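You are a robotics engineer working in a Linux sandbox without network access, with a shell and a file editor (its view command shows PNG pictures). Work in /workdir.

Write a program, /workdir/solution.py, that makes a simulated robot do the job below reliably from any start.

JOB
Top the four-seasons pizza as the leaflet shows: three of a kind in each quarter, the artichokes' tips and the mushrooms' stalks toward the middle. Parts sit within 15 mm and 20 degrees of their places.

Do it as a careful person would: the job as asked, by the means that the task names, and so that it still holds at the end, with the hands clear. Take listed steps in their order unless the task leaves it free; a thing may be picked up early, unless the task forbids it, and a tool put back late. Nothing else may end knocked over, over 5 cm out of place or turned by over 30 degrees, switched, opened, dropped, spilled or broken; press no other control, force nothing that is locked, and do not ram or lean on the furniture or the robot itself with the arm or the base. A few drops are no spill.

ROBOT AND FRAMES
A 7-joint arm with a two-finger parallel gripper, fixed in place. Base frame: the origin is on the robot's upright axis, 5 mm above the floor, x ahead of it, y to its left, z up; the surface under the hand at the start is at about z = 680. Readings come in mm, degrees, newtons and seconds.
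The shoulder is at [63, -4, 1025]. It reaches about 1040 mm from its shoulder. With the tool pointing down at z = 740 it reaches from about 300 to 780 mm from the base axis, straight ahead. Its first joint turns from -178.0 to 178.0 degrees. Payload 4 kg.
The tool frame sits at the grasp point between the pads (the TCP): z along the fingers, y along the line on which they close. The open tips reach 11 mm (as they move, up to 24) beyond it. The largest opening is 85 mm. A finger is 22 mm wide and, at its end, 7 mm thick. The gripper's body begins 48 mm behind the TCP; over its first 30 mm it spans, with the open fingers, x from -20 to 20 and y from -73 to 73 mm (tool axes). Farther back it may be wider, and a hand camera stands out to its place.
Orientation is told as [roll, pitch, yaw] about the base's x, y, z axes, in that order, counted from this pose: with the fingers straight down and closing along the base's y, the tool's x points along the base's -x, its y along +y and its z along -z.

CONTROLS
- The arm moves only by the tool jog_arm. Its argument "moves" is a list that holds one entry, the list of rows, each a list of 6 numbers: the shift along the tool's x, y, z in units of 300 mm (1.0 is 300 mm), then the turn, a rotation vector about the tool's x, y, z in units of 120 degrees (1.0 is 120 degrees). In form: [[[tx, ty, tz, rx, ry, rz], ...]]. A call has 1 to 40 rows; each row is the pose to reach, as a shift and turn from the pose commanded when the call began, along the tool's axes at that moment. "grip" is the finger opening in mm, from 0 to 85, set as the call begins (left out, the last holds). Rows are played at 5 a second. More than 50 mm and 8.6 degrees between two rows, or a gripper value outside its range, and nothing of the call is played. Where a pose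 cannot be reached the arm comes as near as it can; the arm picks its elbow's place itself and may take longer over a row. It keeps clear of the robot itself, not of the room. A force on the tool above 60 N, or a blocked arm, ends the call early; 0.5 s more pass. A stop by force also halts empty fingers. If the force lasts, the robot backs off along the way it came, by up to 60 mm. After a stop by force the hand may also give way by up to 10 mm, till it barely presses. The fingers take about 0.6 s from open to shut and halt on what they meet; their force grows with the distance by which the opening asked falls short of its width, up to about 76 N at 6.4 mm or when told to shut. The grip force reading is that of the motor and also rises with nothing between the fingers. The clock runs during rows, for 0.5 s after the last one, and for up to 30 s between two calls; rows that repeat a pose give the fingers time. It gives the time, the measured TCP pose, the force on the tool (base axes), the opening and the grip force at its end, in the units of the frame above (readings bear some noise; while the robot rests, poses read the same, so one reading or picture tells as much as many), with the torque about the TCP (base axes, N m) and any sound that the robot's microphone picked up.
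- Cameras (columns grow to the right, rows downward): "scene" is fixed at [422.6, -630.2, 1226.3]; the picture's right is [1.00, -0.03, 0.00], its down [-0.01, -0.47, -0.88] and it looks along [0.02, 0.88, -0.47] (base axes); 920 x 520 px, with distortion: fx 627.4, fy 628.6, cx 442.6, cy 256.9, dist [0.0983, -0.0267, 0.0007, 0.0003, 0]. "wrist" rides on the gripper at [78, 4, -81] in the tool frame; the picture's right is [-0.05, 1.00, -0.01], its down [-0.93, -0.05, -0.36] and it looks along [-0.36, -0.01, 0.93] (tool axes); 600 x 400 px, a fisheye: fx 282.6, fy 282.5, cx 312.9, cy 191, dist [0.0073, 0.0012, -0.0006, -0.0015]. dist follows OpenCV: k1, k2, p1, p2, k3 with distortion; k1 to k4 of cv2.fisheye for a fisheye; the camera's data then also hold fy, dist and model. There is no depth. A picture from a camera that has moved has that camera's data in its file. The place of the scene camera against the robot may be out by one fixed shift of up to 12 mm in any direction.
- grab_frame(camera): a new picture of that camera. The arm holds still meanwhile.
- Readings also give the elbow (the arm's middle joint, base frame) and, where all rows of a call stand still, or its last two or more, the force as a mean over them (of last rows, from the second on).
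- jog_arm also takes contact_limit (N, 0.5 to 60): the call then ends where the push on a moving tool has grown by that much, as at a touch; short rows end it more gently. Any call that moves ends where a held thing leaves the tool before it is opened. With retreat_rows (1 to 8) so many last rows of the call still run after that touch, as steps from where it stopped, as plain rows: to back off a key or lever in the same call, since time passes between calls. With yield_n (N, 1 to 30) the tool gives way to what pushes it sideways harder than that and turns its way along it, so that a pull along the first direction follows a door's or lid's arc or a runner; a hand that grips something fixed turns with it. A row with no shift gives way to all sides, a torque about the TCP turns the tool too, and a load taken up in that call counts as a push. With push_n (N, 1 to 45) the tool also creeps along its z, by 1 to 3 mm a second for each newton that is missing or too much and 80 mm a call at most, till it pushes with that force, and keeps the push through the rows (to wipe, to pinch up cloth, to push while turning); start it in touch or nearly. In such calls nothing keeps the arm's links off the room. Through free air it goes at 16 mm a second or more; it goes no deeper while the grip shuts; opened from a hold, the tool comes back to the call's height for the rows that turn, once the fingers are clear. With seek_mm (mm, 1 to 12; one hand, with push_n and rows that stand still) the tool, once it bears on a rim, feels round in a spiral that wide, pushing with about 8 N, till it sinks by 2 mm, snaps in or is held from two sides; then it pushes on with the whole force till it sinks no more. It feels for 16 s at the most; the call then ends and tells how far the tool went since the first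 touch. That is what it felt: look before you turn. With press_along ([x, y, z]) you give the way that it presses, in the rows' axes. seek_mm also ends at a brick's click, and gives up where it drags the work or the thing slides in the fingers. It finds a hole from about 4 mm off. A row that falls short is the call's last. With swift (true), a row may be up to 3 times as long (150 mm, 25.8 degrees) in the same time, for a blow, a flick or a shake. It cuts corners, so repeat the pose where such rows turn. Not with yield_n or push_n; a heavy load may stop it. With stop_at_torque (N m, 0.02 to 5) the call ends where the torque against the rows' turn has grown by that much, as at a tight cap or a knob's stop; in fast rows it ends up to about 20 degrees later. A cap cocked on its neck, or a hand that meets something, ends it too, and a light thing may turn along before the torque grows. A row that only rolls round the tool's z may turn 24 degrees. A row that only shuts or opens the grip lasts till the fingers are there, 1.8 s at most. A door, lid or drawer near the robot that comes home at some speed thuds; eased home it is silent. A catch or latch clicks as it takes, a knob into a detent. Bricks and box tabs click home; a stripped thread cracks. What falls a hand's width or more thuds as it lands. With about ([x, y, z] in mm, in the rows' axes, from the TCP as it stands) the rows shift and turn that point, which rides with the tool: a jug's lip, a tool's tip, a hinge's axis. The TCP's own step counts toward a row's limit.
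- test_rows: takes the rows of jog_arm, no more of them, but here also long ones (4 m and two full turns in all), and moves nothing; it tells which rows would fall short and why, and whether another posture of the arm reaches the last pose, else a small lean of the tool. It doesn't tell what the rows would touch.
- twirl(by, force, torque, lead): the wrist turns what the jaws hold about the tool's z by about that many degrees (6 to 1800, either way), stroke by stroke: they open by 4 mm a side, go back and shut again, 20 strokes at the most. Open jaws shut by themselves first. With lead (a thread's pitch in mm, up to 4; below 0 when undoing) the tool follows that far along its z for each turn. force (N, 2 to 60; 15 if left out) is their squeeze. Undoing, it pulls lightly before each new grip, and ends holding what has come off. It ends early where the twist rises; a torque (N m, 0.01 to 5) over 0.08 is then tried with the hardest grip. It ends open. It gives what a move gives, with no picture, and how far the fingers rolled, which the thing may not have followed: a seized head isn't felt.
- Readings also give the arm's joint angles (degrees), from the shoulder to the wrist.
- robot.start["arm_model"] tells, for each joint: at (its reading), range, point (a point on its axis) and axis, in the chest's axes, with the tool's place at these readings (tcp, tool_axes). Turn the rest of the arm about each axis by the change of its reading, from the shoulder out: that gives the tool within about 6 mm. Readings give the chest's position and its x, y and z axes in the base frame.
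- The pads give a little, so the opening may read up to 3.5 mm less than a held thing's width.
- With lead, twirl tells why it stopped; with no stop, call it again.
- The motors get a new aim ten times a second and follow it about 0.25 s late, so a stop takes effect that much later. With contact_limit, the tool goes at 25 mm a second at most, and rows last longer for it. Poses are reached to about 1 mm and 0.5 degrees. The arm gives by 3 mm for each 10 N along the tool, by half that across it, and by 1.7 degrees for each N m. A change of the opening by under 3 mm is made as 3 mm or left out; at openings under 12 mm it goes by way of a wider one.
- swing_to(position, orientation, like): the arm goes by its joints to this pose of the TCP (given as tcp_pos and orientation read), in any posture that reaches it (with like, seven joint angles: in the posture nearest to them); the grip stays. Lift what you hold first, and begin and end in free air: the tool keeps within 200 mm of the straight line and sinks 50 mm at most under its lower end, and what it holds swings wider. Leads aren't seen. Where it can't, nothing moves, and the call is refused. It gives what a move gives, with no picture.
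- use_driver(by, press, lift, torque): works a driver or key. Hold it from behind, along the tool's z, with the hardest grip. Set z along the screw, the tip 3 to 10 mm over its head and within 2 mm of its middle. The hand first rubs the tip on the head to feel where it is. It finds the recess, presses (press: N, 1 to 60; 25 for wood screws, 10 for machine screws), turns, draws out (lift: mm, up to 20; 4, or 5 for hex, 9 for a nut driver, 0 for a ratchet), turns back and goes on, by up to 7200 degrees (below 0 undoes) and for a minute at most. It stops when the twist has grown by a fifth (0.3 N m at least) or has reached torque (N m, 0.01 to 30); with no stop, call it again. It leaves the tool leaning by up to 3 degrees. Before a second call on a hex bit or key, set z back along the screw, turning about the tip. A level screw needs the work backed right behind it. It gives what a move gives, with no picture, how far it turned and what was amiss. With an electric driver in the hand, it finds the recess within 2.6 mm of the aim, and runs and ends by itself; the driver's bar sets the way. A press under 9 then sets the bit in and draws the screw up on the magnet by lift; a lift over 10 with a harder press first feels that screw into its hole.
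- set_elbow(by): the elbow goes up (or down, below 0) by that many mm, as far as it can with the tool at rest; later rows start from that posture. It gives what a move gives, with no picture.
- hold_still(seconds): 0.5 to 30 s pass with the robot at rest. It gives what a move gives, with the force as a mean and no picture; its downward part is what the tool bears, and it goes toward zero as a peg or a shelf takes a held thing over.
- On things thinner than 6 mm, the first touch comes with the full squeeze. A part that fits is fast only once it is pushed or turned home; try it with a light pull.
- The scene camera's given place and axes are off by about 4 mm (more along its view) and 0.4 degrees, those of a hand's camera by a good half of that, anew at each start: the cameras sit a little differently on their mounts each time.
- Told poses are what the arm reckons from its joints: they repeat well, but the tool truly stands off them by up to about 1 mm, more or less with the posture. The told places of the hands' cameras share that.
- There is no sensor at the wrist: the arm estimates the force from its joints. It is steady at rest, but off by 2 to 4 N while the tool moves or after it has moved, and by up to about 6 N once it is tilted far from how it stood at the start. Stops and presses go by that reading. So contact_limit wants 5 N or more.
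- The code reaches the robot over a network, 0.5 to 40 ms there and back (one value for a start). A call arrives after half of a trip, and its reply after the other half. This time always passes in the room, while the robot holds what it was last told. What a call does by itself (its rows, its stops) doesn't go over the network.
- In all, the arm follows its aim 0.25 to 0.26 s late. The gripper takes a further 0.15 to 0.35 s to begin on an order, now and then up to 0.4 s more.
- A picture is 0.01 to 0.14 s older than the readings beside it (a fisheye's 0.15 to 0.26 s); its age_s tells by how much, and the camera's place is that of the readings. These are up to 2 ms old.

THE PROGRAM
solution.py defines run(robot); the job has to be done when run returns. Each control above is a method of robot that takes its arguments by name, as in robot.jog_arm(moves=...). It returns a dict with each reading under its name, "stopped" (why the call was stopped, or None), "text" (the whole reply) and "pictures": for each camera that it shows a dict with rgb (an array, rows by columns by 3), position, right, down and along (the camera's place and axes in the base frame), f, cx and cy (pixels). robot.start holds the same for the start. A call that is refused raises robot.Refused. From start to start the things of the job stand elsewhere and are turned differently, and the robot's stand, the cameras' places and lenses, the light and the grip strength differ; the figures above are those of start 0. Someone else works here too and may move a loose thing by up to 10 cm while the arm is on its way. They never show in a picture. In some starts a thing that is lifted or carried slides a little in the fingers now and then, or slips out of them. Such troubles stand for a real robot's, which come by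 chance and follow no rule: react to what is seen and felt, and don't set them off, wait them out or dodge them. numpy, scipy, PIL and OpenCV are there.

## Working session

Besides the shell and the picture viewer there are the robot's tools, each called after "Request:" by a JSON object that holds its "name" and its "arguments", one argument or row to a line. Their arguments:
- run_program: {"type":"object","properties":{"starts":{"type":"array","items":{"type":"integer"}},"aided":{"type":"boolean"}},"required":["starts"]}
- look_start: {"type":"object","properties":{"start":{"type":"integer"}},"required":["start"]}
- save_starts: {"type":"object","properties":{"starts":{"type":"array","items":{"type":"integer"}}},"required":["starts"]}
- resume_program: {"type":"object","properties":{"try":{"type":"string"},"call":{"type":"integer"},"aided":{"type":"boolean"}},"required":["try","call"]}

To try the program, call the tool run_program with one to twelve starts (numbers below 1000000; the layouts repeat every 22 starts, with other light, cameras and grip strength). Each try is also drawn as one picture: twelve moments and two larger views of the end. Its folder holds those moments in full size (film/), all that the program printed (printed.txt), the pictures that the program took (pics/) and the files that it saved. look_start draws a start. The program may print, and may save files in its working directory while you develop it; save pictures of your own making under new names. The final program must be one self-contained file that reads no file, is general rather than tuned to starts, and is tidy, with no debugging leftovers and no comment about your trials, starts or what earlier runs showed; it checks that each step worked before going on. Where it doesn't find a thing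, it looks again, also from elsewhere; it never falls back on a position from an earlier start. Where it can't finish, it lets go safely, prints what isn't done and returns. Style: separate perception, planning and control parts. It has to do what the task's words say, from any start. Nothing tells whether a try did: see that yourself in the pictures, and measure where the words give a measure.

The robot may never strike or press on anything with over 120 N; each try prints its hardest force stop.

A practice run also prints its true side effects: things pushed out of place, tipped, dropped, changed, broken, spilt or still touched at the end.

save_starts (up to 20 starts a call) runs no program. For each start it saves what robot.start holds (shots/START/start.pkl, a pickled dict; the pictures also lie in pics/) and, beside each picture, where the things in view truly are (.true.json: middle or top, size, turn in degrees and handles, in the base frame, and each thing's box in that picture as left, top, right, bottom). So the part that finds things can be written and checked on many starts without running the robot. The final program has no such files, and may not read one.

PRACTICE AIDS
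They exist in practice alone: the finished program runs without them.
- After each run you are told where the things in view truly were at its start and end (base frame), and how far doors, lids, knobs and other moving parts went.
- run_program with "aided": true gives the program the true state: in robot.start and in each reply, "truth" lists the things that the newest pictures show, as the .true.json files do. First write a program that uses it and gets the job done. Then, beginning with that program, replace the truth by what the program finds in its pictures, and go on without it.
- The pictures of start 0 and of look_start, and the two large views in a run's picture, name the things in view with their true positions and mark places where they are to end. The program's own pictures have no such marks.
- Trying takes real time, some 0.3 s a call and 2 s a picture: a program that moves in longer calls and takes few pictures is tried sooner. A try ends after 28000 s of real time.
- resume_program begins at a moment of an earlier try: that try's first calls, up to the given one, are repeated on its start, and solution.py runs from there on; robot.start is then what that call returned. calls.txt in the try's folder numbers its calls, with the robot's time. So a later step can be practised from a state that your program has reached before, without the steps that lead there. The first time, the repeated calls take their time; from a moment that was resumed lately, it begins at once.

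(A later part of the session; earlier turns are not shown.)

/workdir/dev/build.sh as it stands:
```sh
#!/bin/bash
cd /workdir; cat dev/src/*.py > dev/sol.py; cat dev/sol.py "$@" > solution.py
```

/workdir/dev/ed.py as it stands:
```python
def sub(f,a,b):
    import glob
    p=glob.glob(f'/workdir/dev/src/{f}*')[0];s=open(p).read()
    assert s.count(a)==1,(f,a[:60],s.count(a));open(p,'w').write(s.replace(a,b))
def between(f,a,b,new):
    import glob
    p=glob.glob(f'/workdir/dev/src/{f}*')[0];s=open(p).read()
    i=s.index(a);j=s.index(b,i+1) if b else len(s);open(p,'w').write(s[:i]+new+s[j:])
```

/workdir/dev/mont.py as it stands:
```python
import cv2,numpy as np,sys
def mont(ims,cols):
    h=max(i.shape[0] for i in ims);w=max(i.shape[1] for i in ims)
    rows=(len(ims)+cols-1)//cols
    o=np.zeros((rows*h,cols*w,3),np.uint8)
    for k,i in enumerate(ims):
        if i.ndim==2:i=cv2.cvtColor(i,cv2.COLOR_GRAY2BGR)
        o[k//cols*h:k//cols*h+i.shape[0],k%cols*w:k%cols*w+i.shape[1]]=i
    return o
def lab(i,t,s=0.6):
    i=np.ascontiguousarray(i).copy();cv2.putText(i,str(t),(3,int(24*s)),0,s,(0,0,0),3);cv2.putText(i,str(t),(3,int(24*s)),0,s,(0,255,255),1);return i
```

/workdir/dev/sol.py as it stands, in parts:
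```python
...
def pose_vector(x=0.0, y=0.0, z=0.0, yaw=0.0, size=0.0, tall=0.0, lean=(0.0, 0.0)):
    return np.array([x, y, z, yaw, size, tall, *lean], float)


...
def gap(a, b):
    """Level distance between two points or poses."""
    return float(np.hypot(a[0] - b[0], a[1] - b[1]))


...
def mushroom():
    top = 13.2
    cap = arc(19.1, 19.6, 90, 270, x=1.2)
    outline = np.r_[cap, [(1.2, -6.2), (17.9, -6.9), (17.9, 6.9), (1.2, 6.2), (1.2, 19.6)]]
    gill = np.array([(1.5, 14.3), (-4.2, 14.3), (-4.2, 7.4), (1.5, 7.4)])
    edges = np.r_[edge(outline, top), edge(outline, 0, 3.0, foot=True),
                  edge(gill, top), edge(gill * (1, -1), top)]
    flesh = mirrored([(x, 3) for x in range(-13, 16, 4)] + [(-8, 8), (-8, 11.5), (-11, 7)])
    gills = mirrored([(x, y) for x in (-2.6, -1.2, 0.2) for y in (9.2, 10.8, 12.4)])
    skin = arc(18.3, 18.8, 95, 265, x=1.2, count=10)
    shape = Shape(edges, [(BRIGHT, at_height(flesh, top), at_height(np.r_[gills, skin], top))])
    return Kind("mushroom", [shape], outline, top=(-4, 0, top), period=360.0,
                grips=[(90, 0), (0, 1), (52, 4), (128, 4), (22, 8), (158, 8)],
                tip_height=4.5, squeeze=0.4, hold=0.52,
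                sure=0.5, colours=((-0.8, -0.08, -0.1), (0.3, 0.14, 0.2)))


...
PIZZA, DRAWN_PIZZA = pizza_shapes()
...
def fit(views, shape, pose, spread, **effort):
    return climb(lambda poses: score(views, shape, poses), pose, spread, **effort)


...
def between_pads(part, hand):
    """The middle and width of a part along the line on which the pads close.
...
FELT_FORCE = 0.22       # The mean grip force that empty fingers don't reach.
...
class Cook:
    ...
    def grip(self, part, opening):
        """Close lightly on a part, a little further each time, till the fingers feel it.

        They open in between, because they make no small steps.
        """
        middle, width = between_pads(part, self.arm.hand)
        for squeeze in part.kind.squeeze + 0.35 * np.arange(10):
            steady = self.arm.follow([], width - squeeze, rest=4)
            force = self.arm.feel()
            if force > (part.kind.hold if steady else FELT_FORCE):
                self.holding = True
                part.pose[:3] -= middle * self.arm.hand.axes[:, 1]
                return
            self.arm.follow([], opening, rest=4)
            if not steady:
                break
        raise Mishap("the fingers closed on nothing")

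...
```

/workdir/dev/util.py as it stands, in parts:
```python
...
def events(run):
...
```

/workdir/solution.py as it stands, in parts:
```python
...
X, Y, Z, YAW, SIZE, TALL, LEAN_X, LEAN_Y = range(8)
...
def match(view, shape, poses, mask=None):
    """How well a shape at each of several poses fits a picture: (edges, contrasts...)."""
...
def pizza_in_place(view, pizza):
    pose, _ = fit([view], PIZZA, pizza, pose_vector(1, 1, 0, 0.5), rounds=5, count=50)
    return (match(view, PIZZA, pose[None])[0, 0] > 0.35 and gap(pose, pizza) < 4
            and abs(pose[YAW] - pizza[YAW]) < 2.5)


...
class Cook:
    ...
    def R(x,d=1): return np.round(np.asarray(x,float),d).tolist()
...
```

```bash
cd /workdir; for s in 48 50 51; do echo == $s; grep -h "PRINT\|RESULT" runs/030_start$s/log.txt | cut -c7-150 | uniq -c | sed 's/^ *1 //;s/^ *//' | tr '\n' '|'; echo; done; f=runs/030_start48/log.txt; grep -n "STOP\|LEFT" $f | cut -c1-100; n=$(grep -n "drop mushroom" $f | cut -d: -f1); sed -n $((n-6)),$((n+75))p $f | sed 's/ j\[.*\]//' | grep -v "^    t.* 9[0-9][0-9]\.[0-9]\] " | cut -c1-135
```

```text
== 48
drop artichoke 0.92 [416. 451. 784.]|artichoke: it slipped out of the fingers|drop mushroom 0.8 [373. 488. 783.]|mushroom: it slipped out of the fingers|mushroom: the fingers closed on nothing|drop ham rose 0.8 [244. 429. 784.]|ham rose: it slipped out of the fingers|drop olive 0.92 [342. 353. 783.]|olive: it slipped out of the fingers|All twelve toppings are in their places.|5/5 2/6 7/0 8/4 7/8 4/3 7/0 8/3 8/0 5/3 5/4 7/6 quarter 0|
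== 50
drop artichoke 0.35 [233. 611. 778.]|artichoke: it slipped out of the fingers|drop mushroom 0.8 [331. 494. 776.]|mushroom: it slipped out of the fingers|drop ham rose 0.8 [271. 445. 775.]|ham rose: it slipped out of the fingers|drop olive 0.92 [412. 474. 778.]|olive: it slipped out of the fingers|All twelve toppings are in their places.|1/1 2/0 1/2 1/2 3/3 1/1 1/2 1/2 1/3 0/3 1/3 1/12 quarter -0|
== 51
drop artichoke 0.92 [464. 402. 911.]|artichoke: it slipped out of the fingers|drop mushroom 0.92 [360. 463. 910.]|mushroom: it slipped out of the fingers|drop ham rose 0.35 [ 42. 505. 911.]|ham rose: it slipped out of the fingers|drop olive 0.92 [391. 301. 912.]|olive: it slipped out of the fingers|All twelve toppings are in their places.|0/1 1/1 2/1 1/1 1/0 1/0 2/5 2/5 1/1 2/0 1/0 2/0 quarter 0|
174:  LEFT 1.5
264:    t487/568 at [380.1, 494.8, 752.5] y2 l0 off 0.9 0.0 w31.6/31.2 g0.1 F[0.4, -2.1, 0.0] j[49, 
  track[93] 0.0s mush [679.7, 372.8, 710.8, 148.3] [0.95, 0.95, 0.0, 0.0] s0.74 err [0.7, -0.2] z-0.2 yaw1 tilt1
    t388/458 at [680.1, 372.4, 739.2] y-33 l10 off 0.2 0.0 w36.6/36.8 g1.0 F[0.5, -1.2, 0.3]  
  feel 36.6 36.8 0.55 1.0 0.4 0.1 0.7
    t393/463 at [679.9, 372.9, 771.4] y-33 l10 off 0.5 0.0 w36.6/36.8 g0.1 F[1.4, -1.8, 1.1]  
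    t399/470 at [373.4, 487.8, 782.9] y140 l7 off 1.6 0.5 w36.6/36.8 g0.4 F[0.1, -0.1, 1.9]  
    t400/471 at [372.7, 488.3, 783.0] y141 l7 off 1.0 0.4 w36.6/36.8 g0.3 F[-0.1, 0.1, 2.8]  
PRINT drop mushroom 0.8 [373. 488. 783.]
    t402/472 at [372.7, 488.3, 783.0] y141 l7 off 0.0 0.0 w42.4/42.8 g0.0 F[-0.1, 0.1, 2.8]  
    t403/473 at [372.7, 488.3, 783.0] y141 l7 off 0.0 0.0 w36.4/36.8 g0.1 F[-0.1, 0.1, 2.8]  
    t406/475 at [307.2, 514.1, 780.1] y101 l10 off 0.7 0.5 w36.4/36.8 g0.0 F[1.6, 0.6, 1.1]  
  track[94] 0.1s mush [315.9, 521.7, 751.7, -118.6] [0.95, 0.95, 0.36, 0.27] s0.39 err [-17.1, 45.7] z28.7 yaw-19 tilt1
  feel 36.4 36.8 0.10 0.1 0.0 0.2 0.1
    t411/480 at [307.2, 513.9, 811.9] y101 l10 off 0.3 0.1 w36.4/36.8 g0.1 F[1.2, -1.3, 0.5]  
    t412/481 at [307.4, 513.9, 812.1] y101 l10 off 0.3 0.1 w36.4/36.8 g0.1 F[1.0, -1.8, 0.9]  
  track[95] 0.0s mush [305.5, 515.1, 783.7, -73.6] [0.95, 0.95, 0.37, 0.17] s-0.04 err [-27.5, 39.1] z60.7 yaw26 tilt1
    t413/483 at [307.0, 513.9, 779.8] y101 l10 off 0.4 0.4 w36.4/36.8 g0.0 F[0.6, -0.8, 1.2]  
    t415/484 at [307.0, 513.9, 779.8] y101 l10 off 0.0 0.0 w43.8/44.0 g0.1 F[0.6, -0.8, 1.2]  
  find_parts[99] 1.8s mush [332.6, 474.5, 724.2, 260.2] [0.95, 0.95, 0.0, 0.0] s0.77 err [-0.4, -1.5] z1.2 yaw0 tilt1; mush [379.6, 492
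    t432/503 at [559.7, 474.0, 899.9] y149 l0 off 0.7 0.2 w43.8/44.0 g0.1 F[0.5, -1.6, 0.8]  
  find_parts[103] 1.6s mush [520.8, 300.7, 716.8, 264.3] [0.95, 0.95, 0.0, 0.0] s0.75 err [0.8, -0.3] z1.8 yaw-1 tilt1; mush [332.2, 47
    t437/510 at [556.2, 359.8, 875.8] y137 l16 off 1.0 0.4 w43.8/44.0 g0.0 F[0.5, -0.5, -0.4]  
    t439/512 at [636.1, 283.0, 884.2] y137 l16 off 0.7 0.3 w43.8/44.0 g0.0 F[-0.4, -1.1, -0.1]  
  find_parts[107] 1.4s mush [519.9, 300.1, 716.4, 266.3] [0.95, 0.95, 0.0, 0.0] s0.74 err [-0.1, -0.9] z1.4 yaw1 tilt1
PRINT mushroom: it slipped out of the fingers
    t445/519 at [350.3, 546.7, 819.4] y165 l0 off 1.6 0.3 w43.8/44.0 g0.1 F[2.0, -1.0, 0.3]  
    t447/521 at [329.2, 468.0, 819.8] y165 l0 off 0.3 0.2 w43.8/44.0 g0.1 F[2.7, -1.0, 1.4]  
  measure_part[109] 0.7s mush [380.0, 492.6, 726.1, 321.1] [0.95, 0.95, 0.0, 0.0] s0.76 err [-0.0, -0.4] z4.1 yaw-1 tilt9
  plan_transfer[109] 0.2s [128.0, 0.0, 0.0, 41.9, 0.0, 6.0]
    t454/527 at [380.6, 494.2, 783.6] y-1 l0 off 0.6 0.2 w41.9/40.7 g0.2 F[1.5, 0.2, 1.1]  
    t456/528 at [379.9, 493.7, 783.7] y-1 l0 off 0.3 0.1 w41.9/40.7 g0.2 F[0.5, -0.2, 0.8]  
    t457/529 at [379.8, 493.7, 781.4] y-1 l0 off 0.5 0.1 w41.9/40.7 g0.1 F[0.9, -1.0, 1.3]  
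  track[110] 0.0s mush [379.4, 493.4, 725.7, 323.5] [0.95, 0.95, 0.0, 0.0] s0.75 err [-0.6, 0.4] z3.7 yaw2 tilt9
    t460/532 at [380.0, 494.9, 752.3] y2 l0 off 0.6 0.1 w41.9/40.7 g0.1 F[1.2, -1.6, 1.0]  
    t461/533 at [379.9, 494.8, 753.4] y2 l0 off 0.5 0.1 w41.9/40.7 g0.1 F[0.6, -1.4, 0.2]  
  track[111] 0.0s mush [379.3, 493.3, 725.7, 324.4] [0.95, 0.95, 0.0, 0.0] s0.74 err [-0.7, 0.3] z3.7 yaw2 tilt9
    t463/536 at [379.9, 494.7, 753.5] y2 l0 off 0.1 0.0 w33.0/32.8 g0.4 F[0.6, -1.4, 0.4]  
  feel 33.0 32.8 0.45 0.4 0.1 0.6 0.7
    t468/542 at [379.9, 494.7, 753.5] y2 l0 off 0.1 0.0 w41.9/42.0 g0.0 F[0.7, -1.4, 0.2]  
    t469/544 at [379.9, 494.8, 753.5] y2 l0 off 0.1 0.0 w32.7/33.2 g0.8 F[0.7, -1.4, 0.3]  
  feel 32.7 33.2 0.32 0.6 0.3 0.2 0.2
    t474/550 at [379.9, 494.7, 753.4] y2 l0 off 0.1 0.0 w41.9/42.0 g0.0 F[0.8, -1.5, 0.3]  
    t475/551 at [379.9, 494.8, 753.5] y2 l0 off 0.1 0.1 w32.3/32.1 g0.1 F[0.7, -1.3, 0.4]  
  feel 32.3 32.1 0.47 0.3 0.6 0.6 0.4
    t480/557 at [379.9, 494.7, 753.5] y2 l0 off 0.1 0.1 w41.9/42.0 g0.0 F[0.7, -1.4, 0.3]  
    t481/559 at [379.9, 494.7, 753.6] y2 l0 off 0.2 0.1 w32.0/32.3 g0.7 F[0.7, -1.5, 0.4]  
  feel 32.0 32.3 0.35 0.0 0.8 0.5 0.1
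    t485/565 at [379.9, 494.8, 753.6] y2 l0 off 0.2 0.1 w41.9/42.0 g0.1 F[0.6, -1.5, 0.3]  
    t487/568 at [380.1, 494.8, 752.5] y2 l0 off 0.9 0.0 w31.6/31.2 g0.1 F[0.4, -2.1, 0.0] STOP stopped in row 4: the held thing left th
  feel 31.6 31.2 0.08 0.1 0.1 0.0 0.1
    t492/573 at [380.1, 494.8, 752.5] y2 l0 off 0.0 0.1 w41.9/42.4 g0.1 F[0.4, -2.1, 0.0]  
PRINT mushroom: the fingers closed on nothing
    t494/575 at [380.3, 494.5, 784.4] y2 l0 off 0.4 0.1 w41.9/42.4 g0.0 F[-0.4, -1.5, 0.9]  
    t495/575 at [423.1, 451.4, 819.8] y2 l0 off 0.5 0.1 w41.9/42.4 g0.0 F[1.4, -1.5, 0.3]  
    t497/578 at [420.4, 530.9, 819.1] y2 l0 off 0.5 0.1 w41.9/42.4 g0.2 F[2.0, -2.8, 1.5]  
  measure_part[113] 0.7s mush [378.5, 494.0, 722.5, 322.1] [0.95, 0.95, 0.0, 0.0] s0.74 err [0.5, -0.0] z-0.5 yaw-1 tilt1
  plan_transfer[113] 0.2s [158.0, 0.0, -5.0, 49.0, 0.0, 14.4]
    t500/582 at [375.5, 491.1, 777.8] y30 l0 off 0.6 0.5 w49.0/49.1 g0.1 F[3.1, -1.8, 0.6]  
  track[114] 0.0s mush [379.1, 493.8, 722.9, 321.0] [0.95, 0.95, 0.0, 0.0] s0.74 err [1.1, -0.2] z-0.1 yaw-2 tilt1
    t504/585 at [376.2, 492.1, 748.6] y29 l0 off 0.7 0.3 w49.0/49.1 g0.1 F[0.2, -1.3, 0.1]  
    t505/586 at [376.2, 492.1, 750.0] y29 l0 off 0.7 0.3 w49.0/49.1 g0.0 F[0.4, -0.8, -0.2]  
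  track[115] 0.0s mush [379.4, 494.4, 722.9, 320.4] [0.95, 0.95, 0.0, 0.0] s0.72 err [1.4, 0.4] z-0.1 yaw-3 tilt1
    t506/590 at [376.3, 492.3, 750.7] y29 l0 off 0.7 0.1 w34.6/34.4 g0.1 F[0.6, -1.8, 1.9]  
  feel 34.6 34.4 0.10 0.1 0.2 0.0 0.1
    t511/598 at [375.8, 492.0, 750.3] y29 l0 off 0.5 0.1 w49.0/49.1 g0.2 F[0.6, -1.6, 0.1]  
    t513/601 at [375.9, 492.6, 751.0] y29 l0 off 1.2 0.1 w34.3/34.4 g0.0 F[2.2, -1.0, 2.6]  
  feel 34.3 34.4 0.12 0.1 0.0 0.4 0.0
    t517/609 at [375.7, 492.1, 750.6] y29 l0 off 0.8 0.2 w49.0/49.1 g0.1 F[1.7, -1.6, 0.6]  
    t519/611 at [375.8, 492.3, 751.1] y29 l0 off 1.2 0.2 w33.9/34.4 g0.1 F[1.7, -1.2, 1.9]  
  feel 33.9 34.4 0.10 0.1 0.2 0.0 0.1
    t524/616 at [375.9, 492.1, 750.1] y29 l0 off 0.3 0.2 w49.0/49.1 g0.0 F[1.8, -1.4, 0.5]  
    t525/619 at [376.1, 492.2, 750.9] y29 l0 off 0.9 0.2 w33.6/33.2 g0.1 F[2.1, -0.4, 2.7]  
  feel 33.6 33.2 0.05 0.0 0.1 0.0 0.1
    t530/626 at [375.9, 491.8, 750.5] y29 l0 off 0.7 0.2 w49.0/49.1 g0.0 F[1.3, -1.5, 0.2]  
```

```bash
cd /workdir; f=runs/030_start48/log.txt; n=$(grep -n "drop mushroom" $f | cut -d: -f1); sed -n $((n+76)),$((n+110))p $f | sed 's/ j\[.*\]//' | cut -c1-125; echo; grep -n " g[3-9]\.\| g[1-9][0-9]\." $f | sed 's/ j\[.*\]//' | cut -c1-120 | head; grep -n "follow_pizza\|pizza_in_place.*False" $f | cut -c1-150
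```

```text
    t532/629 at [376.1, 492.0, 751.0] y29 l0 off 1.0 0.4 w33.2/33.2 g0.1 F[1.8, -1.2, 1.8]  
  feel 33.2 33.2 0.05 0.1 0.0 0.0 0.1
    t536/637 at [375.9, 492.0, 750.0] y29 l0 off 0.3 0.4 w49.0/49.1 g0.0 F[1.2, -1.7, 0.9]  
    t538/639 at [375.8, 492.3, 750.8] y29 l0 off 0.9 0.4 w32.9/33.2 g0.1 F[0.8, 0.0, 2.7]  
  feel 32.9 33.2 0.05 0.0 0.0 0.1 0.1
    t542/647 at [376.0, 491.7, 750.5] y29 l0 off 0.7 0.3 w49.0/49.1 g0.0 F[-0.2, -1.0, 0.7]  
    t544/650 at [376.3, 492.0, 751.2] y29 l0 off 1.2 0.4 w32.5/32.3 g0.4 F[0.1, 1.2, 2.5]  
  feel 32.5 32.3 0.55 0.5 0.1 0.7 0.9
    t548/658 at [376.0, 492.0, 782.3] y29 l0 off 0.4 0.3 w32.5/32.3 g0.5 F[1.0, -1.6, 1.0]  
    t552/662 at [303.1, 512.8, 779.8] y-9 l0 off 0.3 0.2 w32.5/32.3 g0.7 F[2.3, -0.8, 1.3]  
  track[116] 0.1s mush [308.3, 512.3, 751.5, -74.3] [0.95, 0.95, 0.03, 0.2] s0.74 err [1.3, 0.3] z0.5 yaw-1 tilt0
  feel 32.5 32.8 0.38 1.2 0.0 0.1 0.2
  pizza_in_place[116] 0.0s True
    t557/669 at [303.4, 512.6, 753.2] y-9 l0 off 0.4 0.2 w32.5/32.3 g0.7 F[0.8, -2.7, 1.1]  
    t559/670 at [303.4, 512.6, 753.2] y-9 l0 off 0.4 0.2 w39.3/39.6 g0.0 F[0.8, -2.6, 1.2]  
    t561/672 at [302.7, 512.7, 785.3] y-9 l0 off 0.6 0.3 w39.3/39.6 g0.1 F[0.2, -2.1, -1.5]  
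  track[117] 0.1s mush [308.3, 512.0, 723.8, -75.3] [0.95, 0.95, 0.07, -0.21] s0.70 err [0.3, -0.0] z0.8 yaw-2 tilt1
FILL mushroom [-32.0, 80.0]
    t564/674 at [522.9, 241.0, 807.8] y-40 l0 off 1.4 0.2 w39.3/39.6 g0.1 F[0.5, -0.4, 1.6]  
    t566/677 at [575.6, 302.8, 807.0] y-41 l0 off 0.3 0.5 w39.3/39.6 g0.0 F[0.4, -1.2, 1.2]  
  measure_part[119] 0.6s mush [519.3, 301.5, 716.0, 264.9] [0.95, 0.95, 0.0, 0.0] s0.81 err [-0.7, 0.5] z1.0 yaw-0 tilt1
  plan_transfer[119] 0.2s [128.0, 0.0, -5.0, 46.9, 0.0, 19.9]
    t569/680 at [518.0, 306.0, 772.0] y-57 l0 off 0.5 0.4 w46.9/47.6 g0.1 F[-1.2, -1.2, -0.5]  
  track[120] 0.0s mush [519.4, 301.3, 716.2, 265.3] [0.95, 0.95, 0.0, 0.0] s0.79 err [-0.6, 0.3] z1.2 yaw0 tilt1
    t572/683 at [517.8, 306.4, 742.0] y-57 l0 off 0.4 0.2 w46.9/47.6 g0.0 F[0.9, -1.7, 1.2]  
    t573/683 at [517.5, 306.3, 743.2] y-57 l0 off 0.7 0.2 w46.9/47.6 g0.2 F[0.9, -1.4, 1.6]  
  track[121] 0.0s mush [519.4, 301.5, 716.2, 264.2] [0.95, 0.95, 0.0, 0.0] s0.79 err [-0.6, 0.5] z1.2 yaw-1 tilt1
    t575/685 at [517.5, 306.3, 743.3] y-57 l0 off 0.1 0.0 w32.7/32.8 g0.6 F[0.9, -1.4, 1.8]  
  feel 32.7 32.8 0.57 0.6 0.9 0.5 0.3
    t579/690 at [517.8, 305.9, 775.7] y-57 l0 off 0.7 0.0 w32.7/32.8 g0.7 F[1.3, -1.0, -0.3]  
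    t583/694 at [370.7, 505.9, 778.5] y-85 l0 off 0.6 0.3 w32.7/32.8 g0.5 F[1.0, -1.8, -0.7]  
  track[122] 0.1s mush [369.8, 500.6, 751.4, -123.8] [0.95, 0.95, -0.21, 0.08] s0.79 err [-0.2, -0.4] z1.4 yaw0 tilt2
  feel 32.7 32.8 0.38 0.3 0.4 0.3 0.5
  pizza_in_place[122] 0.0s True
    t588/700 at [371.7, 505.8, 751.6] y-85 l0 off 0.4 0.5 w32.7/32.8 g0.5 F[1.5, 1.4, 0.9]  

173:    t335/406 at [396.9, 384.1, 754.6] y143 l0 off 0.4 0.4 w26.3/26.7 g3.0 F[1.2, -0.1, 0.1]  
531:  follow_pizza[191] 1.4s [327.1, 436.09, 723.8, 300.95, 0.95, 0.95, 0.0, 0.0]; 0.7694695263062302
```

```bash
cd /workdir; python3 - <<'E'
import sys;sys.path.insert(0,'/workdir/dev')
from ed import *
sub('10','squeeze=0.4, hold=0.52','squeeze=0.4, hold=0.42')
sub('80','''        middle, width = between_pads(part, self.arm.hand)
''','''        middle, width = between_pads(part, self.arm.hand)
        touches = 0
''')
sub('80','''            if force > (part.kind.hold if steady else FELT_FORCE):''','''            touches += force > FELT_FORCE
            if force > (part.kind.hold if steady and touches < 3 else FELT_FORCE):''')
E
cat > dev/t_pip.py <<'E'
from util import *
import gc
for g in sys.argv[1:]:
  for d in sorted(glob.glob('runs/'+g)):
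    V=E=None;gc.collect();V,E=events(d[5:]);o=[]
    for n,a,r in E:
        if n=='pizza_in_place':
            p,_=fit([a[0]],PIZZA,a[1],pose_vector(2,2,0,1.5),rounds=7,count=70)
            o.append(f"{gap(p,a[1]):.1f}/{abs(p[3]-a[1][3]):.1f}"+'!'*(not r))
    print(d[5:8],d[14:],*o)
E
python3 dev/t_pip.py '025*' '027*' '029_start4[28]' '030*'
```

```text
025 25 0.5/0.2 0.3/0.0 0.9/0.2 0.5/0.4 0.3/0.0 0.4/0.4 1.0/0.7 0.8/0.2 0.8/0.0 0.7/0.2 0.2/0.2 1.5/0.6
025 29 1.1/0.2 1.1/0.1 0.8/0.2 0.9/0.2 1.4/0.3 1.3/0.5 1.1/0.7 0.2/0.2 1.0/0.2 0.7/0.2 0.7/1.4 1.1/0.2
025 30 0.7/0.2 1.2/0.0 1.1/0.2 0.6/0.2 1.3/0.0 0.2/0.2 0.3/0.1 0.6/0.3 0.8/0.0 0.2/0.1 0.6/0.1 0.8/1.3 0.7/0.3
025 34 1.8/0.3 1.9/0.3 1.8/0.3 0.6/0.1 1.7/0.1 1.1/0.0 1.5/0.1 0.6/0.2 1.1/0.3 1.4/0.1 1.8/0.5 1.5/0.5 1.0/0.7
025 35 1.5/0.2 1.7/0.4 2.1/0.0 1.1/0.2 0.9/0.3 1.9/0.2 1.1/0.1 1.2/0.0 1.5/0.5 1.6/0.5 1.9/0.2 2.0/0.1
025 38 0.5/0.4 0.7/0.3 1.1/0.3 0.7/0.3 1.1/0.2 1.6/0.3 0.8/0.4 0.8/0.2 1.0/0.1 1.0/0.2 0.8/0.1 0.2/0.9 0.6/0.1
027 100 0.4/0.1 0.4/0.0 0.5/0.1 1.1/0.2 1.2/0.2 0.9/0.2 0.9/0.2 0.9/0.3 1.1/0.2 0.4/0.9 0.8/0.1 0.6/1.6 0.4/0.2
027 36 1.3/0.2 1.5/0.7 1.7/0.5 0.9/0.0 0.3/0.8 1.3/0.0 0.7/0.2 1.8/0.8 1.0/0.2 1.2/0.3 1.3/0.2 1.4/0.1
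027 40 0.4/1.1 1.0/0.3 1.2/1.1 0.8/0.1 1.8/0.1 1.2/0.6 2.0/0.2 0.5/0.2 1.7/0.6 0.4/0.1 0.2/0.4 0.2/0.4
027 41 0.9/0.3 1.2/0.3 1.3/0.0 0.9/0.3 1.2/0.2 2.4/0.2 2.5/0.6 0.7/0.1 2.1/0.0 0.1/0.8 0.9/0.2 1.3/0.5
029 42 1.3/0.3 1.9/0.1 1.7/0.2 0.9/0.3 1.5/0.1 1.1/0.2 0.6/0.4 0.5/0.3 0.4/0.6 4.7/1.9! 1.8/0.2 0.8/0.1 1.6/0.9
029 48 0.9/0.3 0.5/0.1 1.3/0.1 0.7/1.1 1.9/0.4 1.7/0.1 2.7/0.1 1.5/0.0 1.4/0.5 2.2/0.0 1.3/0.7 2.2/0.0
030 48 0.5/0.2 0.5/0.6 0.6/1.8 1.4/0.0 3.1/3.2 3.8/1.8 3.3/3.1 1.7/1.5 3.1/1.0 3.6/3.3 3.6/3.5
030 50 0.7/0.0 1.6/0.4 1.8/0.5 1.4/0.2 0.6/0.3 1.4/0.1 0.4/0.3 1.0/0.1 0.3/0.4 1.1/0.2 1.7/0.5 1.4/1.2 1.6/0.1 1.7/1.0
030 51 1.2/0.0 1.0/0.3 1.9/0.1 1.2/0.1 2.2/0.3 0.7/0.7 1.0/0.4 0.8/0.8 0.9/0.1 1.5/0.3 1.3/0.4
```

```bash
cd /workdir; python3 - <<'E'
import sys;sys.path.insert(0,'/workdir/dev')
from ed import *
between('30','def pizza_in_place',None,'''def pizza_in_place(view, pizza):
    pose, _ = fit([view], PIZZA, pizza, pose_vector(2, 2, 0, 1.5), rounds=7, count=70)
    return (match(view, PIZZA, pose[None])[0, 0] > 0.35 and gap(pose, pizza) < 3.3
            and abs(pose[YAW] - pizza[YAW]) < 2.2)


''')
E
bash dev/build.sh; python3 -c "import solution"; awk 'length>100' solution.py; grep -n "hook\|pickle\|open(" solution.py; grep -n "hold=\|touches" solution.py; python3 -m pyflakes solution.py 2>&1 | head; md5sum solution.py
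cat > dev/chk.py <<'E'
# usage: python3 dev/chk.py  < lines "start: x y yaw ; ... (12 parts in order a,m,h,o, then pizza base)"
import sys,numpy as np,itertools
w=lambda a,p=360:(a+p/2)%p-p/2
for l in sys.stdin:
    if ':' not in l:continue
    s,r=l.split(':');A=np.array([[float(x) for x in p.split()] for p in r.split(';')]);P=A[12];c,n=np.cos(np.radians(P[2])),np.sin(np.radians(P[2]))
    L=(A[:12,:2]-P[:2])@np.array([[c,-n],[n,c]]);G=[]
    for q in range(4):
        a=np.radians(90*q);R=np.array([[np.cos(a),-np.sin(a)],[np.sin(a),np.cos(a)]]);S=np.array([(32,32),(32,80),(80,32)])@R.T
        G+=list(min(itertools.permutations(S),key=lambda S:np.abs(np.array(S)*.95-L[3*q:3*q+3]).sum()))
    G=np.array(G);k=(G*L).sum()/(G*G).sum();d=np.linalg.norm(G*k-L,axis=1)
    y=[abs(w(A[i,2]-P[2]-np.degrees(np.arctan2(-G[i,1],-G[i,0])),180 if i>8 else 360)) for i in range(12)]
    print(s,f'scale {k:.2f} max {d.max():.1f} mm {max(y):.0f} deg |',*[f'{a:.0f}/{b:.0f}' for a,b in zip(d,y)])
E
```

```text
260:                tip_height=4.5, squeeze=0.0, hold=0.55,
277:                tip_height=4.5, squeeze=0.4, hold=0.42,
300:                tip_height=6.0, squeeze=1.1, hold=0.42,
310:                tip_height=4.5, squeeze=0.6, hold=0.8,
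1853:        touches = 0
1857:            touches += force > FELT_FORCE
1858:            if force > (part.kind.hold if steady and touches < 3 else FELT_FORCE):
python3.13: No module named pyflakes
4108579f596f31a9ddaf9f25ac20f0eb  solution.py
```

Request:
{"name": "run_program", "arguments": {
  "starts": [106,107,108,109,110,111]
}}

```text
start 106: the program ran to its end; ended at 574 s after 428 calls; force stops 0; side effects: none; picture: runs/031_start106/film.png
truly, at the start (base frame, mm): artichoke quarter middle [259.0, 516.0, 729.0], turned -21.0 degrees; artichoke quarter middle [159.0, 484.0, 725.0], turned -115.0 degrees; artichoke quarter middle [309.0, 543.0, 729.0], turned -52.0 degrees; mushroom slice middle [726.0, 54.0, 729.0], turned 15.0 degrees; mushroom slice middle [564.0, 144.0, 729.0], turned 89.0 degrees; mushroom slice middle [428.0, 680.0, 725.0], turned -49.0 degrees; ham rose middle [502.0, 112.0, 731.0], turned -113.0 degrees; ham rose middle [144.0, 760.0, 726.0], turned 5.0 degrees; ham rose middle [698.0, 259.0, 726.0], turned -97.0 degrees; olive middle [404.0, 85.0, 728.0], turned 26.0 degrees; olive middle [464.0, -2.0, 728.0], turned -111.0 degrees; olive middle [196.0, 703.0, 732.0], turned 2.0 degrees; artichoke dish middle [305.0, 561.0, 726.0], turned -53.0 degrees; olive dish middle [187.0, 647.0, 726.0], turned 134.0 degrees; pizza base middle [421.0, 365.0, 731.0], turned -102.0 degrees; pizza tin middle [421.0, 365.0, 726.0], turned -102.0 degrees
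truly, at the end (base frame, mm): artichoke quarter middle [489.0, 318.0, 735.0], turned 147.0 degrees; artichoke quarter middle [435.0, 283.0, 735.0], turned 100.0 degrees; artichoke quarter middle [443.0, 329.0, 735.0], turned 124.0 degrees; mushroom slice middle [467.0, 433.0, 735.0], turned -123.0 degrees; mushroom slice middle [502.0, 378.0, 735.0], turned -170.0 degrees; mushroom slice middle [457.0, 388.0, 735.0], turned -147.0 degrees; ham rose middle [407.0, 445.0, 737.0], turned -83.0 degrees; ham rose middle [396.0, 401.0, 737.0], turned -60.0 degrees; ham rose middle [353.0, 408.0, 737.0], turned -39.0 degrees; olive middle [375.0, 295.0, 738.0], turned 59.0 degrees; olive middle [338.0, 349.0, 738.0], turned -170.0 degrees; olive middle [384.0, 340.0, 738.0], turned -146.0 degrees; pizza base middle [421.0, 365.0, 731.0], turned -102.0 degrees; pizza tin middle [421.0, 365.0, 726.0], turned -102.0 degrees; mushroom dish middle [570.0, 161.0, 726.0], turned -46.0 degrees; artichoke dish middle [305.0, 561.0, 726.0], turned -53.0 degrees
All twelve toppings are in their places.

start 107: the program ran to its end; ended at 670 s after 479 calls; force stops 0; side effects: none; picture: runs/031_start107/film.png
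truly, at the start (base frame, mm): artichoke quarter middle [477.0, 29.0, 788.0], turned 65.0 degrees; artichoke quarter middle [529.0, -61.0, 792.0], turned 19.0 degrees; artichoke quarter middle [628.0, -170.0, 792.0], turned -89.0 degrees; mushroom slice middle [453.0, -674.0, 787.0], turned 121.0 degrees; mushroom slice middle [262.0, -456.0, 792.0], turned 8.0 degrees; mushroom slice middle [662.0, -32.0, 792.0], turned 140.0 degrees; ham rose middle [720.0, 93.0, 789.0], turned -176.0 degrees; ham rose middle [382.0, -503.0, 794.0], turned 135.0 degrees; ham rose middle [777.0, -115.0, 789.0], turned 13.0 degrees; olive middle [164.0, -653.0, 791.0], turned -125.0 degrees; olive middle [99.0, -507.0, 791.0], turned -125.0 degrees; olive middle [429.0, -607.0, 791.0], turned -65.0 degrees; mushroom dish middle [317.0, -498.0, 788.0], turned -118.0 degrees; olive dish middle [233.0, -599.0, 788.0], turned -126.0 degrees; pizza base middle [440.0, -308.0, 795.0], turned -129.0 degrees; pizza tin middle [440.0, -308.0, 789.0], turned -129.0 degrees
truly, at the end (base frame, mm): artichoke quarter middle [414.0, -393.0, 800.0], turned 72.0 degrees; artichoke quarter middle [484.0, -385.0, 800.0], turned 120.0 degrees; artichoke quarter middle [445.0, -354.0, 800.0], turned 97.0 degrees; mushroom slice middle [485.0, -303.0, 799.0], turned -173.0 degrees; mushroom slice middle [524.0, -334.0, 799.0], turned 164.0 degrees; mushroom slice middle [515.0, -264.0, 799.0], turned -151.0 degrees; ham rose middle [394.0, -231.0, 802.0], turned -62.0 degrees; ham rose middle [464.0, -223.0, 802.0], turned -113.0 degrees; ham rose middle [433.0, -261.0, 802.0], turned -85.0 degrees; olive middle [361.0, -353.0, 803.0], turned -150.0 degrees; olive middle [354.0, -283.0, 803.0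], turned 161.0 degrees; olive middle [391.0, -314.0, 803.0], turned 179.0 degrees; pizza base middle [440.0, -308.0, 795.0], turned -129.0 degrees; pizza tin middle [440.0, -308.0, 789.0], turned -129.0 degrees; artichoke dish middle [576.0, -123.0, 788.0], turned -133.0 degrees; mushroom dish middle [317.0, -498.0, 788.0], turned -118.0 degrees
ham rose: it wasn't between the fingers
ham rose: it wasn't where it had been seen
All twelve toppings are in their places.

start 108: the program ran to its end; ended at 667 s after 475 calls; force stops 0; side effects: none; picture: runs/031_start108/film.png
truly, at the start (base frame, mm): artichoke quarter middle [501.0, -609.0, 676.0], turned -71.0 degrees; artichoke quarter middle [767.0, 46.0, 676.0], turned 40.0 degrees; artichoke quarter middle [675.0, 97.0, 676.0], turned 99.0 degrees; mushroom slice middle [18.0, -564.0, 675.0], turned -120.0 degrees; mushroom slice middle [208.0, -458.0, 679.0], turned -116.0 degrees; mushroom slice middle [460.0, 73.0, 675.0], turned -103.0 degrees; ham rose middle [66.0, -535.0, 677.0], turned -36.0 degrees; ham rose middle [179.0, -587.0, 681.0], turned -26.0 degrees; ham rose middle [348.0, -754.0, 677.0], turned 176.0 degrees; olive middle [772.0, -60.0, 679.0], turned -66.0 degrees; olive middle [531.0, 53.0, 683.0], turned 131.0 degrees; olive middle [683.0, -145.0, 679.0], turned 96.0 degrees; pizza base middle [404.0, -309.0, 682.0], turned -141.0 degrees; pizza tin middle [404.0, -309.0, 677.0], turned -141.0 degrees; pizza leaflet middle [707.0, -374.0, 805.0], turned -121.0 degrees; mushroom dish middle [267.0, -488.0, 677.0], turned -117.0 degrees
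truly, at the end (base frame, mm): artichoke quarter middle [401.0, -350.0, 686.0], turned 85.0 degrees; artichoke quarter middle [429.0, -382.0, 686.0], turned 108.0 degrees; artichoke quarter middle [369.0, -376.0, 686.0], turned 61.0 degrees; mushroom slice middle [445.0, -313.0, 686.0], turned 173.0 degrees; mushroom slice middle [472.0, -347.0, 686.0], turned 150.0 degrees; mushroom slice middle [480.0, -288.0, 686.0], turned -163.0 degrees; ham rose middle [443.0, -243.0, 688.0], turned -121.0 degrees; ham rose middle [382.0, -237.0, 688.0], turned -75.0 degrees; ham rose middle [410.0, -271.0, 688.0], turned -98.0 degrees; olive middle [332.0, -333.0, 689.0], turned -159.0 degrees; olive middle [339.0, -273.0, 689.0], turned -27.0 degrees; olive middle [366.0, -306.0, 689.0], turned -6.0 degrees; pizza base middle [404.0, -309.0, 682.0], turned -141.0 degrees; pizza tin middle [404.0, -309.0, 677.0], turned -141.0 degrees; mushroom dish middle [267.0, -488.0, 677.0], turned -117.0 degrees; pizza leaflet middle [707.0, -374.0, 805.0], turned -121.0 degrees
All twelve toppings are in their places.

start 109: the program ran to its end; ended at 683 s after 504 calls; force stops 0; side effects: none; picture: runs/031_start109/film.png
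truly, at the start (base frame, mm): artichoke quarter middle [488.0, 292.0, 674.0], turned 126.0 degrees; artichoke quarter middle [749.0, -134.0, 670.0], turned 139.0 degrees; artichoke quarter middle [403.0, 239.0, 670.0], turned 101.0 degrees; mushroom slice middle [643.0, -111.0, 674.0], turned -37.0 degrees; mushroom slice middle [447.0, -180.0, 670.0], turned -108.0 degrees; mushroom slice middle [350.0, 500.0, 670.0], turned -89.0 degrees; ham rose middle [539.0, 587.0, 672.0], turned -113.0 degrees; ham rose middle [439.0, 403.0, 676.0], turned 100.0 degrees; ham rose middle [470.0, -289.0, 672.0], turned -116.0 degrees; olive middle [672.0, 408.0, 673.0], turned -21.0 degrees; olive middle [770.0, 12.0, 673.0], turned 89.0 degrees; olive middle [599.0, -321.0, 673.0], turned 8.0 degrees; ham dish middle [508.0, 452.0, 671.0], turned -68.0 degrees; portion ring middle [341.0, 681.0, 669.0], turned -140.0 degrees; artichoke dish middle [530.0, 318.0, 671.0], turned -76.0 degrees; portion ring middle [394.0, 685.0, 669.0], turned -28.0 degrees
truly, at the end (base frame, mm): artichoke quarter middle [651.0, 108.0, 681.0], turned -173.0 degrees; artichoke quarter middle [613.0, 86.0, 681.0], turned 166.0 degrees; artichoke quarter middle [634.0, 47.0, 681.0], turned 142.0 degrees; mushroom slice middle [560.0, 177.0, 681.0], turned -82.0 degrees; mushroom slice middle [621.0, 160.0, 681.0], turned -128.0 degrees; mushroom slice middle [583.0, 138.0, 681.0], turned -105.0 degrees; ham rose middle [530.0, 108.0, 683.0], turned -18.0 degrees; ham rose middle [491.0, 86.0, 683.0], turned 9.0 degrees; ham rose middle [508.0, 146.0, 683.0], turned -40.0 degrees; olive middle [560.0, 54.0, 685.0], turned -105.0 degrees; olive middle [583.0, 17.0, 685.0], turned 99.0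 degrees; olive middle [521.0, 34.0, 685.0], turned -120.0 degrees; pizza base middle [572.0, 98.0, 677.0], turned -60.0 degrees; pizza tin middle [572.0, 98.0, 671.0], turned -60.0 degrees; artichoke dish middle [530.0, 318.0, 671.0], turned -76.0 degrees; mushroom dish middle [599.0, -122.0, 671.0], turned -74.0 degrees
All twelve toppings are in their places.

start 110: the program ran to its end; ended at 841 s after 623 calls; force stops 0; side effects: none; picture: runs/031_start110/film.png
truly, at the start (base frame, mm): artichoke quarter middle [165.0, 658.0, 686.0], turned -177.0 degrees; artichoke quarter middle [777.0, 239.0, 686.0], turned 173.0 degrees; artichoke quarter middle [454.0, 690.0, 686.0], turned 10.0 degrees; mushroom slice middle [546.0, 87.0, 690.0], turned -70.0 degrees; mushroom slice middle [345.0, 620.0, 690.0], turned 133.0 degrees; mushroom slice middle [217.0, 414.0, 686.0], turned -35.0 degrees; ham rose middle [499.0, 590.0, 688.0], turned 61.0 degrees; ham rose middle [590.0, 131.0, 692.0], turned -80.0 degrees; ham rose middle [263.0, 618.0, 692.0], turned -31.0 degrees; olive middle [626.0, -107.0, 689.0], turned 114.0 degrees; olive middle [838.0, 166.0, 689.0], turned -148.0 degrees; olive middle [496.0, -20.0, 689.0], turned 141.0 degrees; artichoke dish middle [362.0, 491.0, 687.0], turned -55.0 degrees; ham dish middle [285.0, 606.0, 687.0], turned -53.0 degrees; pizza base middle [486.0, 320.0, 692.0], turned -90.0 degrees; pizza tin middle [486.0, 320.0, 687.0], turned -90.0 degrees
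truly, at the end (base frame, mm): artichoke quarter middle [512.0, 252.0, 697.0], turned 111.0 degrees; artichoke quarter middle [553.0, 293.0, 697.0], turned 159.0 degrees; artichoke quarter middle [512.0, 292.0, 697.0], turned 137.0 degrees; mushroom slice middle [555.0, 347.0, 697.0], turned -158.0 degrees; mushroom slice middle [512.0, 348.0, 697.0], turned -134.0 degrees; mushroom slice middle [513.0, 389.0, 697.0], turned -112.0 degrees; ham rose middle [458.0, 390.0, 699.0], turned -73.0 degrees; ham rose middle [416.0, 350.0, 699.0], turned -24.0 degrees; ham rose middle [457.0, 348.0, 699.0], turned -48.0 degrees; olive middle [457.0, 250.0, 700.0], turned 66.0 degrees; olive middle [459.0, 293.0, 700.0], turned 45.0 degrees; olive middle [415.0, 293.0, 700.0], turned 20.0 degrees; pizza base middle [486.0, 320.0, 692.0], turned -90.0 degrees; pizza tin middle [486.0, 320.0, 687.0], turned -90.0 degrees; artichoke dish middle [362.0, 491.0, 687.0], turned -55.0 degrees; mushroom dish middle [605.0, 134.0, 687.0], turned -53.0 degrees
mushroom: it wasn't between the fingers
mushroom: it wasn't where it had been seen
ham rose: it wasn't where it had been seen
All twelve toppings are in their places.

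start 111: the program ran to its end; ended at 718 s after 510 calls; force stops 0; side effects: none; picture: runs/031_start111/film.png
truly, at the start (base frame, mm): artichoke quarter middle [370.0, 297.0, 800.0], turned 123.0 degrees; artichoke quarter middle [622.0, 314.0, 796.0], turned 27.0 degrees; artichoke quarter middle [613.0, -432.0, 796.0], turned -64.0 degrees; mushroom slice middle [686.0, 430.0, 795.0], turned -69.0 degrees; mushroom slice middle [296.0, 570.0, 795.0], turned 174.0 degrees; mushroom slice middle [530.0, -177.0, 800.0], turned -140.0 degrees; ham rose middle [692.0, -330.0, 797.0], turned 58.0 degrees; ham rose middle [248.0, 294.0, 797.0], turned 176.0 degrees; ham rose middle [764.0, -253.0, 797.0], turned 67.0 degrees; olive middle [458.0, -428.0, 799.0], turned 20.0 degrees; olive middle [397.0, 612.0, 799.0], turned 65.0 degrees; olive middle [283.0, -163.0, 799.0], turned 41.0 degrees; pizza base middle [461.0, 58.0, 802.0], turned -33.0 degrees; pizza tin middle [461.0, 58.0, 797.0], turned -33.0 degrees; artichoke dish middle [436.0, 314.0, 797.0], turned -84.0 degrees; pizza leaflet middle [768.0, 30.0, 925.0], turned -89.0 degrees
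truly, at the end (base frame, mm): artichoke quarter middle [538.0, 43.0, 807.0], turned 170.0 degrees; artichoke quarter middle [526.0, 104.0, 807.0], turned -143.0 degrees; artichoke quarter middle [501.0, 66.0, 807.0], turned -167.0 degrees; mushroom slice middle [453.0, 99.0, 807.0], turned -78.0 degrees; mushroom slice middle [414.0, 123.0, 807.0], turned -54.0 degrees; mushroom slice middle [476.0, 135.0, 807.0], turned -101.0 degrees; ham rose middle [420.0, 49.0, 809.0], turned 10.0 degrees; ham rose middle [383.0, 73.0, 809.0], turned -11.0 degrees; ham rose middle [396.0, 11.0, 809.0], turned 28.0 degrees; olive middle [507.0, -6.0, 810.0], turned 125.0 degrees; olive middle [470.0, 17.0, 810.0], turned 100.0 degrees; olive middle [446.0, -20.0, 810.0], turned 81.0 degrees; pizza base middle [461.0, 58.0, 802.0], turned -33.0 degrees; pizza tin middle [461.0, 58.0, 797.0], turned -33.0 degrees; pizza leaflet middle [768.0, 30.0, 925.0], turned -89.0 degrees; mushroom dish middle [471.0, -206.0, 797.0], turned -81.0 degrees
artichoke: it wasn't between the fingers
artichoke: it wasn't where it had been seen
All twelve toppings are in their places.
```

```bash
cd /workdir; python3 dev/chk.py <<'E'
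106: 489 318 147;435 283 100;443 329 124;467 433 -123;502 378 -170;457 388 -147;407 445 -83;396 401 -60;353 408 -39;375 295 59;338 349 -170;384 340 -146;421 365 -102
107: 414 -393 72;484 -385 120;445 -354 97;485 -303 -173;524 -334 164;515 -264 -151;394 -231 -62;464 -223 -113;433 -261 -85;361 -353 -150;354 -283 161;391 -314 179;440 -308 -129
108: 401 -350 85;429 -382 108;369 -376 61;445 -313 173;472 -347 150;480 -288 -163;443 -243 -121;382 -237 -75;410 -271 -98;332 -333 -159;339 -273 -27;366 -306 -6;404 -309 -141
109: 651 108 -173;613 86 166;634 47 142;560 177 -82;621 160 -128;583 138 -105;530 108 -18;491 86 9;508 146 -40;560 54 -105;583 17 99;521 34 -120;572 98 -60
110: 512 252 111;553 293 159;512 292 137;555 347 -158;512 348 -134;513 389 -112;458 390 -73;416 350 -24;457 348 -48;457 250 66;459 293 45;415 293 20;486 320 -90
111: 538 43 170;526 104 -143;501 66 -167;453 99 -78;414 123 -54;476 135 -101;420 49 10;383 73 -11;396 11 28;507 -6 125;470 17 100;446 -20 81;461 58 -33
E
```

```text
106 scale 0.96 max 2.9 mm 5 deg | 1/1 1/0 2/1 1/1 1/0 1/0 1/3 1/3 3/5 1/3 3/0 2/1
107 scale 1.03 max 2.8 mm 7 deg | 0/1 1/1 0/1 1/1 1/1 3/0 3/1 2/6 2/1 2/1 2/2 3/7
108 scale 0.89 max 3.5 mm 4 deg | 2/1 2/1 2/0 1/1 2/1 3/0 2/2 1/2 3/2 2/4 2/2 2/0
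109 scale 0.94 max 3.2 mm 8 deg | 2/1 1/1 2/0 1/0 2/0 1/0 1/3 1/1 2/2 3/0 1/1 1/8
110 scale 0.86 max 2.5 mm 5 deg | 2/1 2/1 2/2 1/0 2/1 1/0 1/5 3/2 1/3 2/2 1/0 2/2
111 scale 0.92 max 1.3 mm 7 deg | 1/1 0/2 1/1 1/0 1/1 1/0 0/2 0/0 1/7 1/0 0/2 0/2
```

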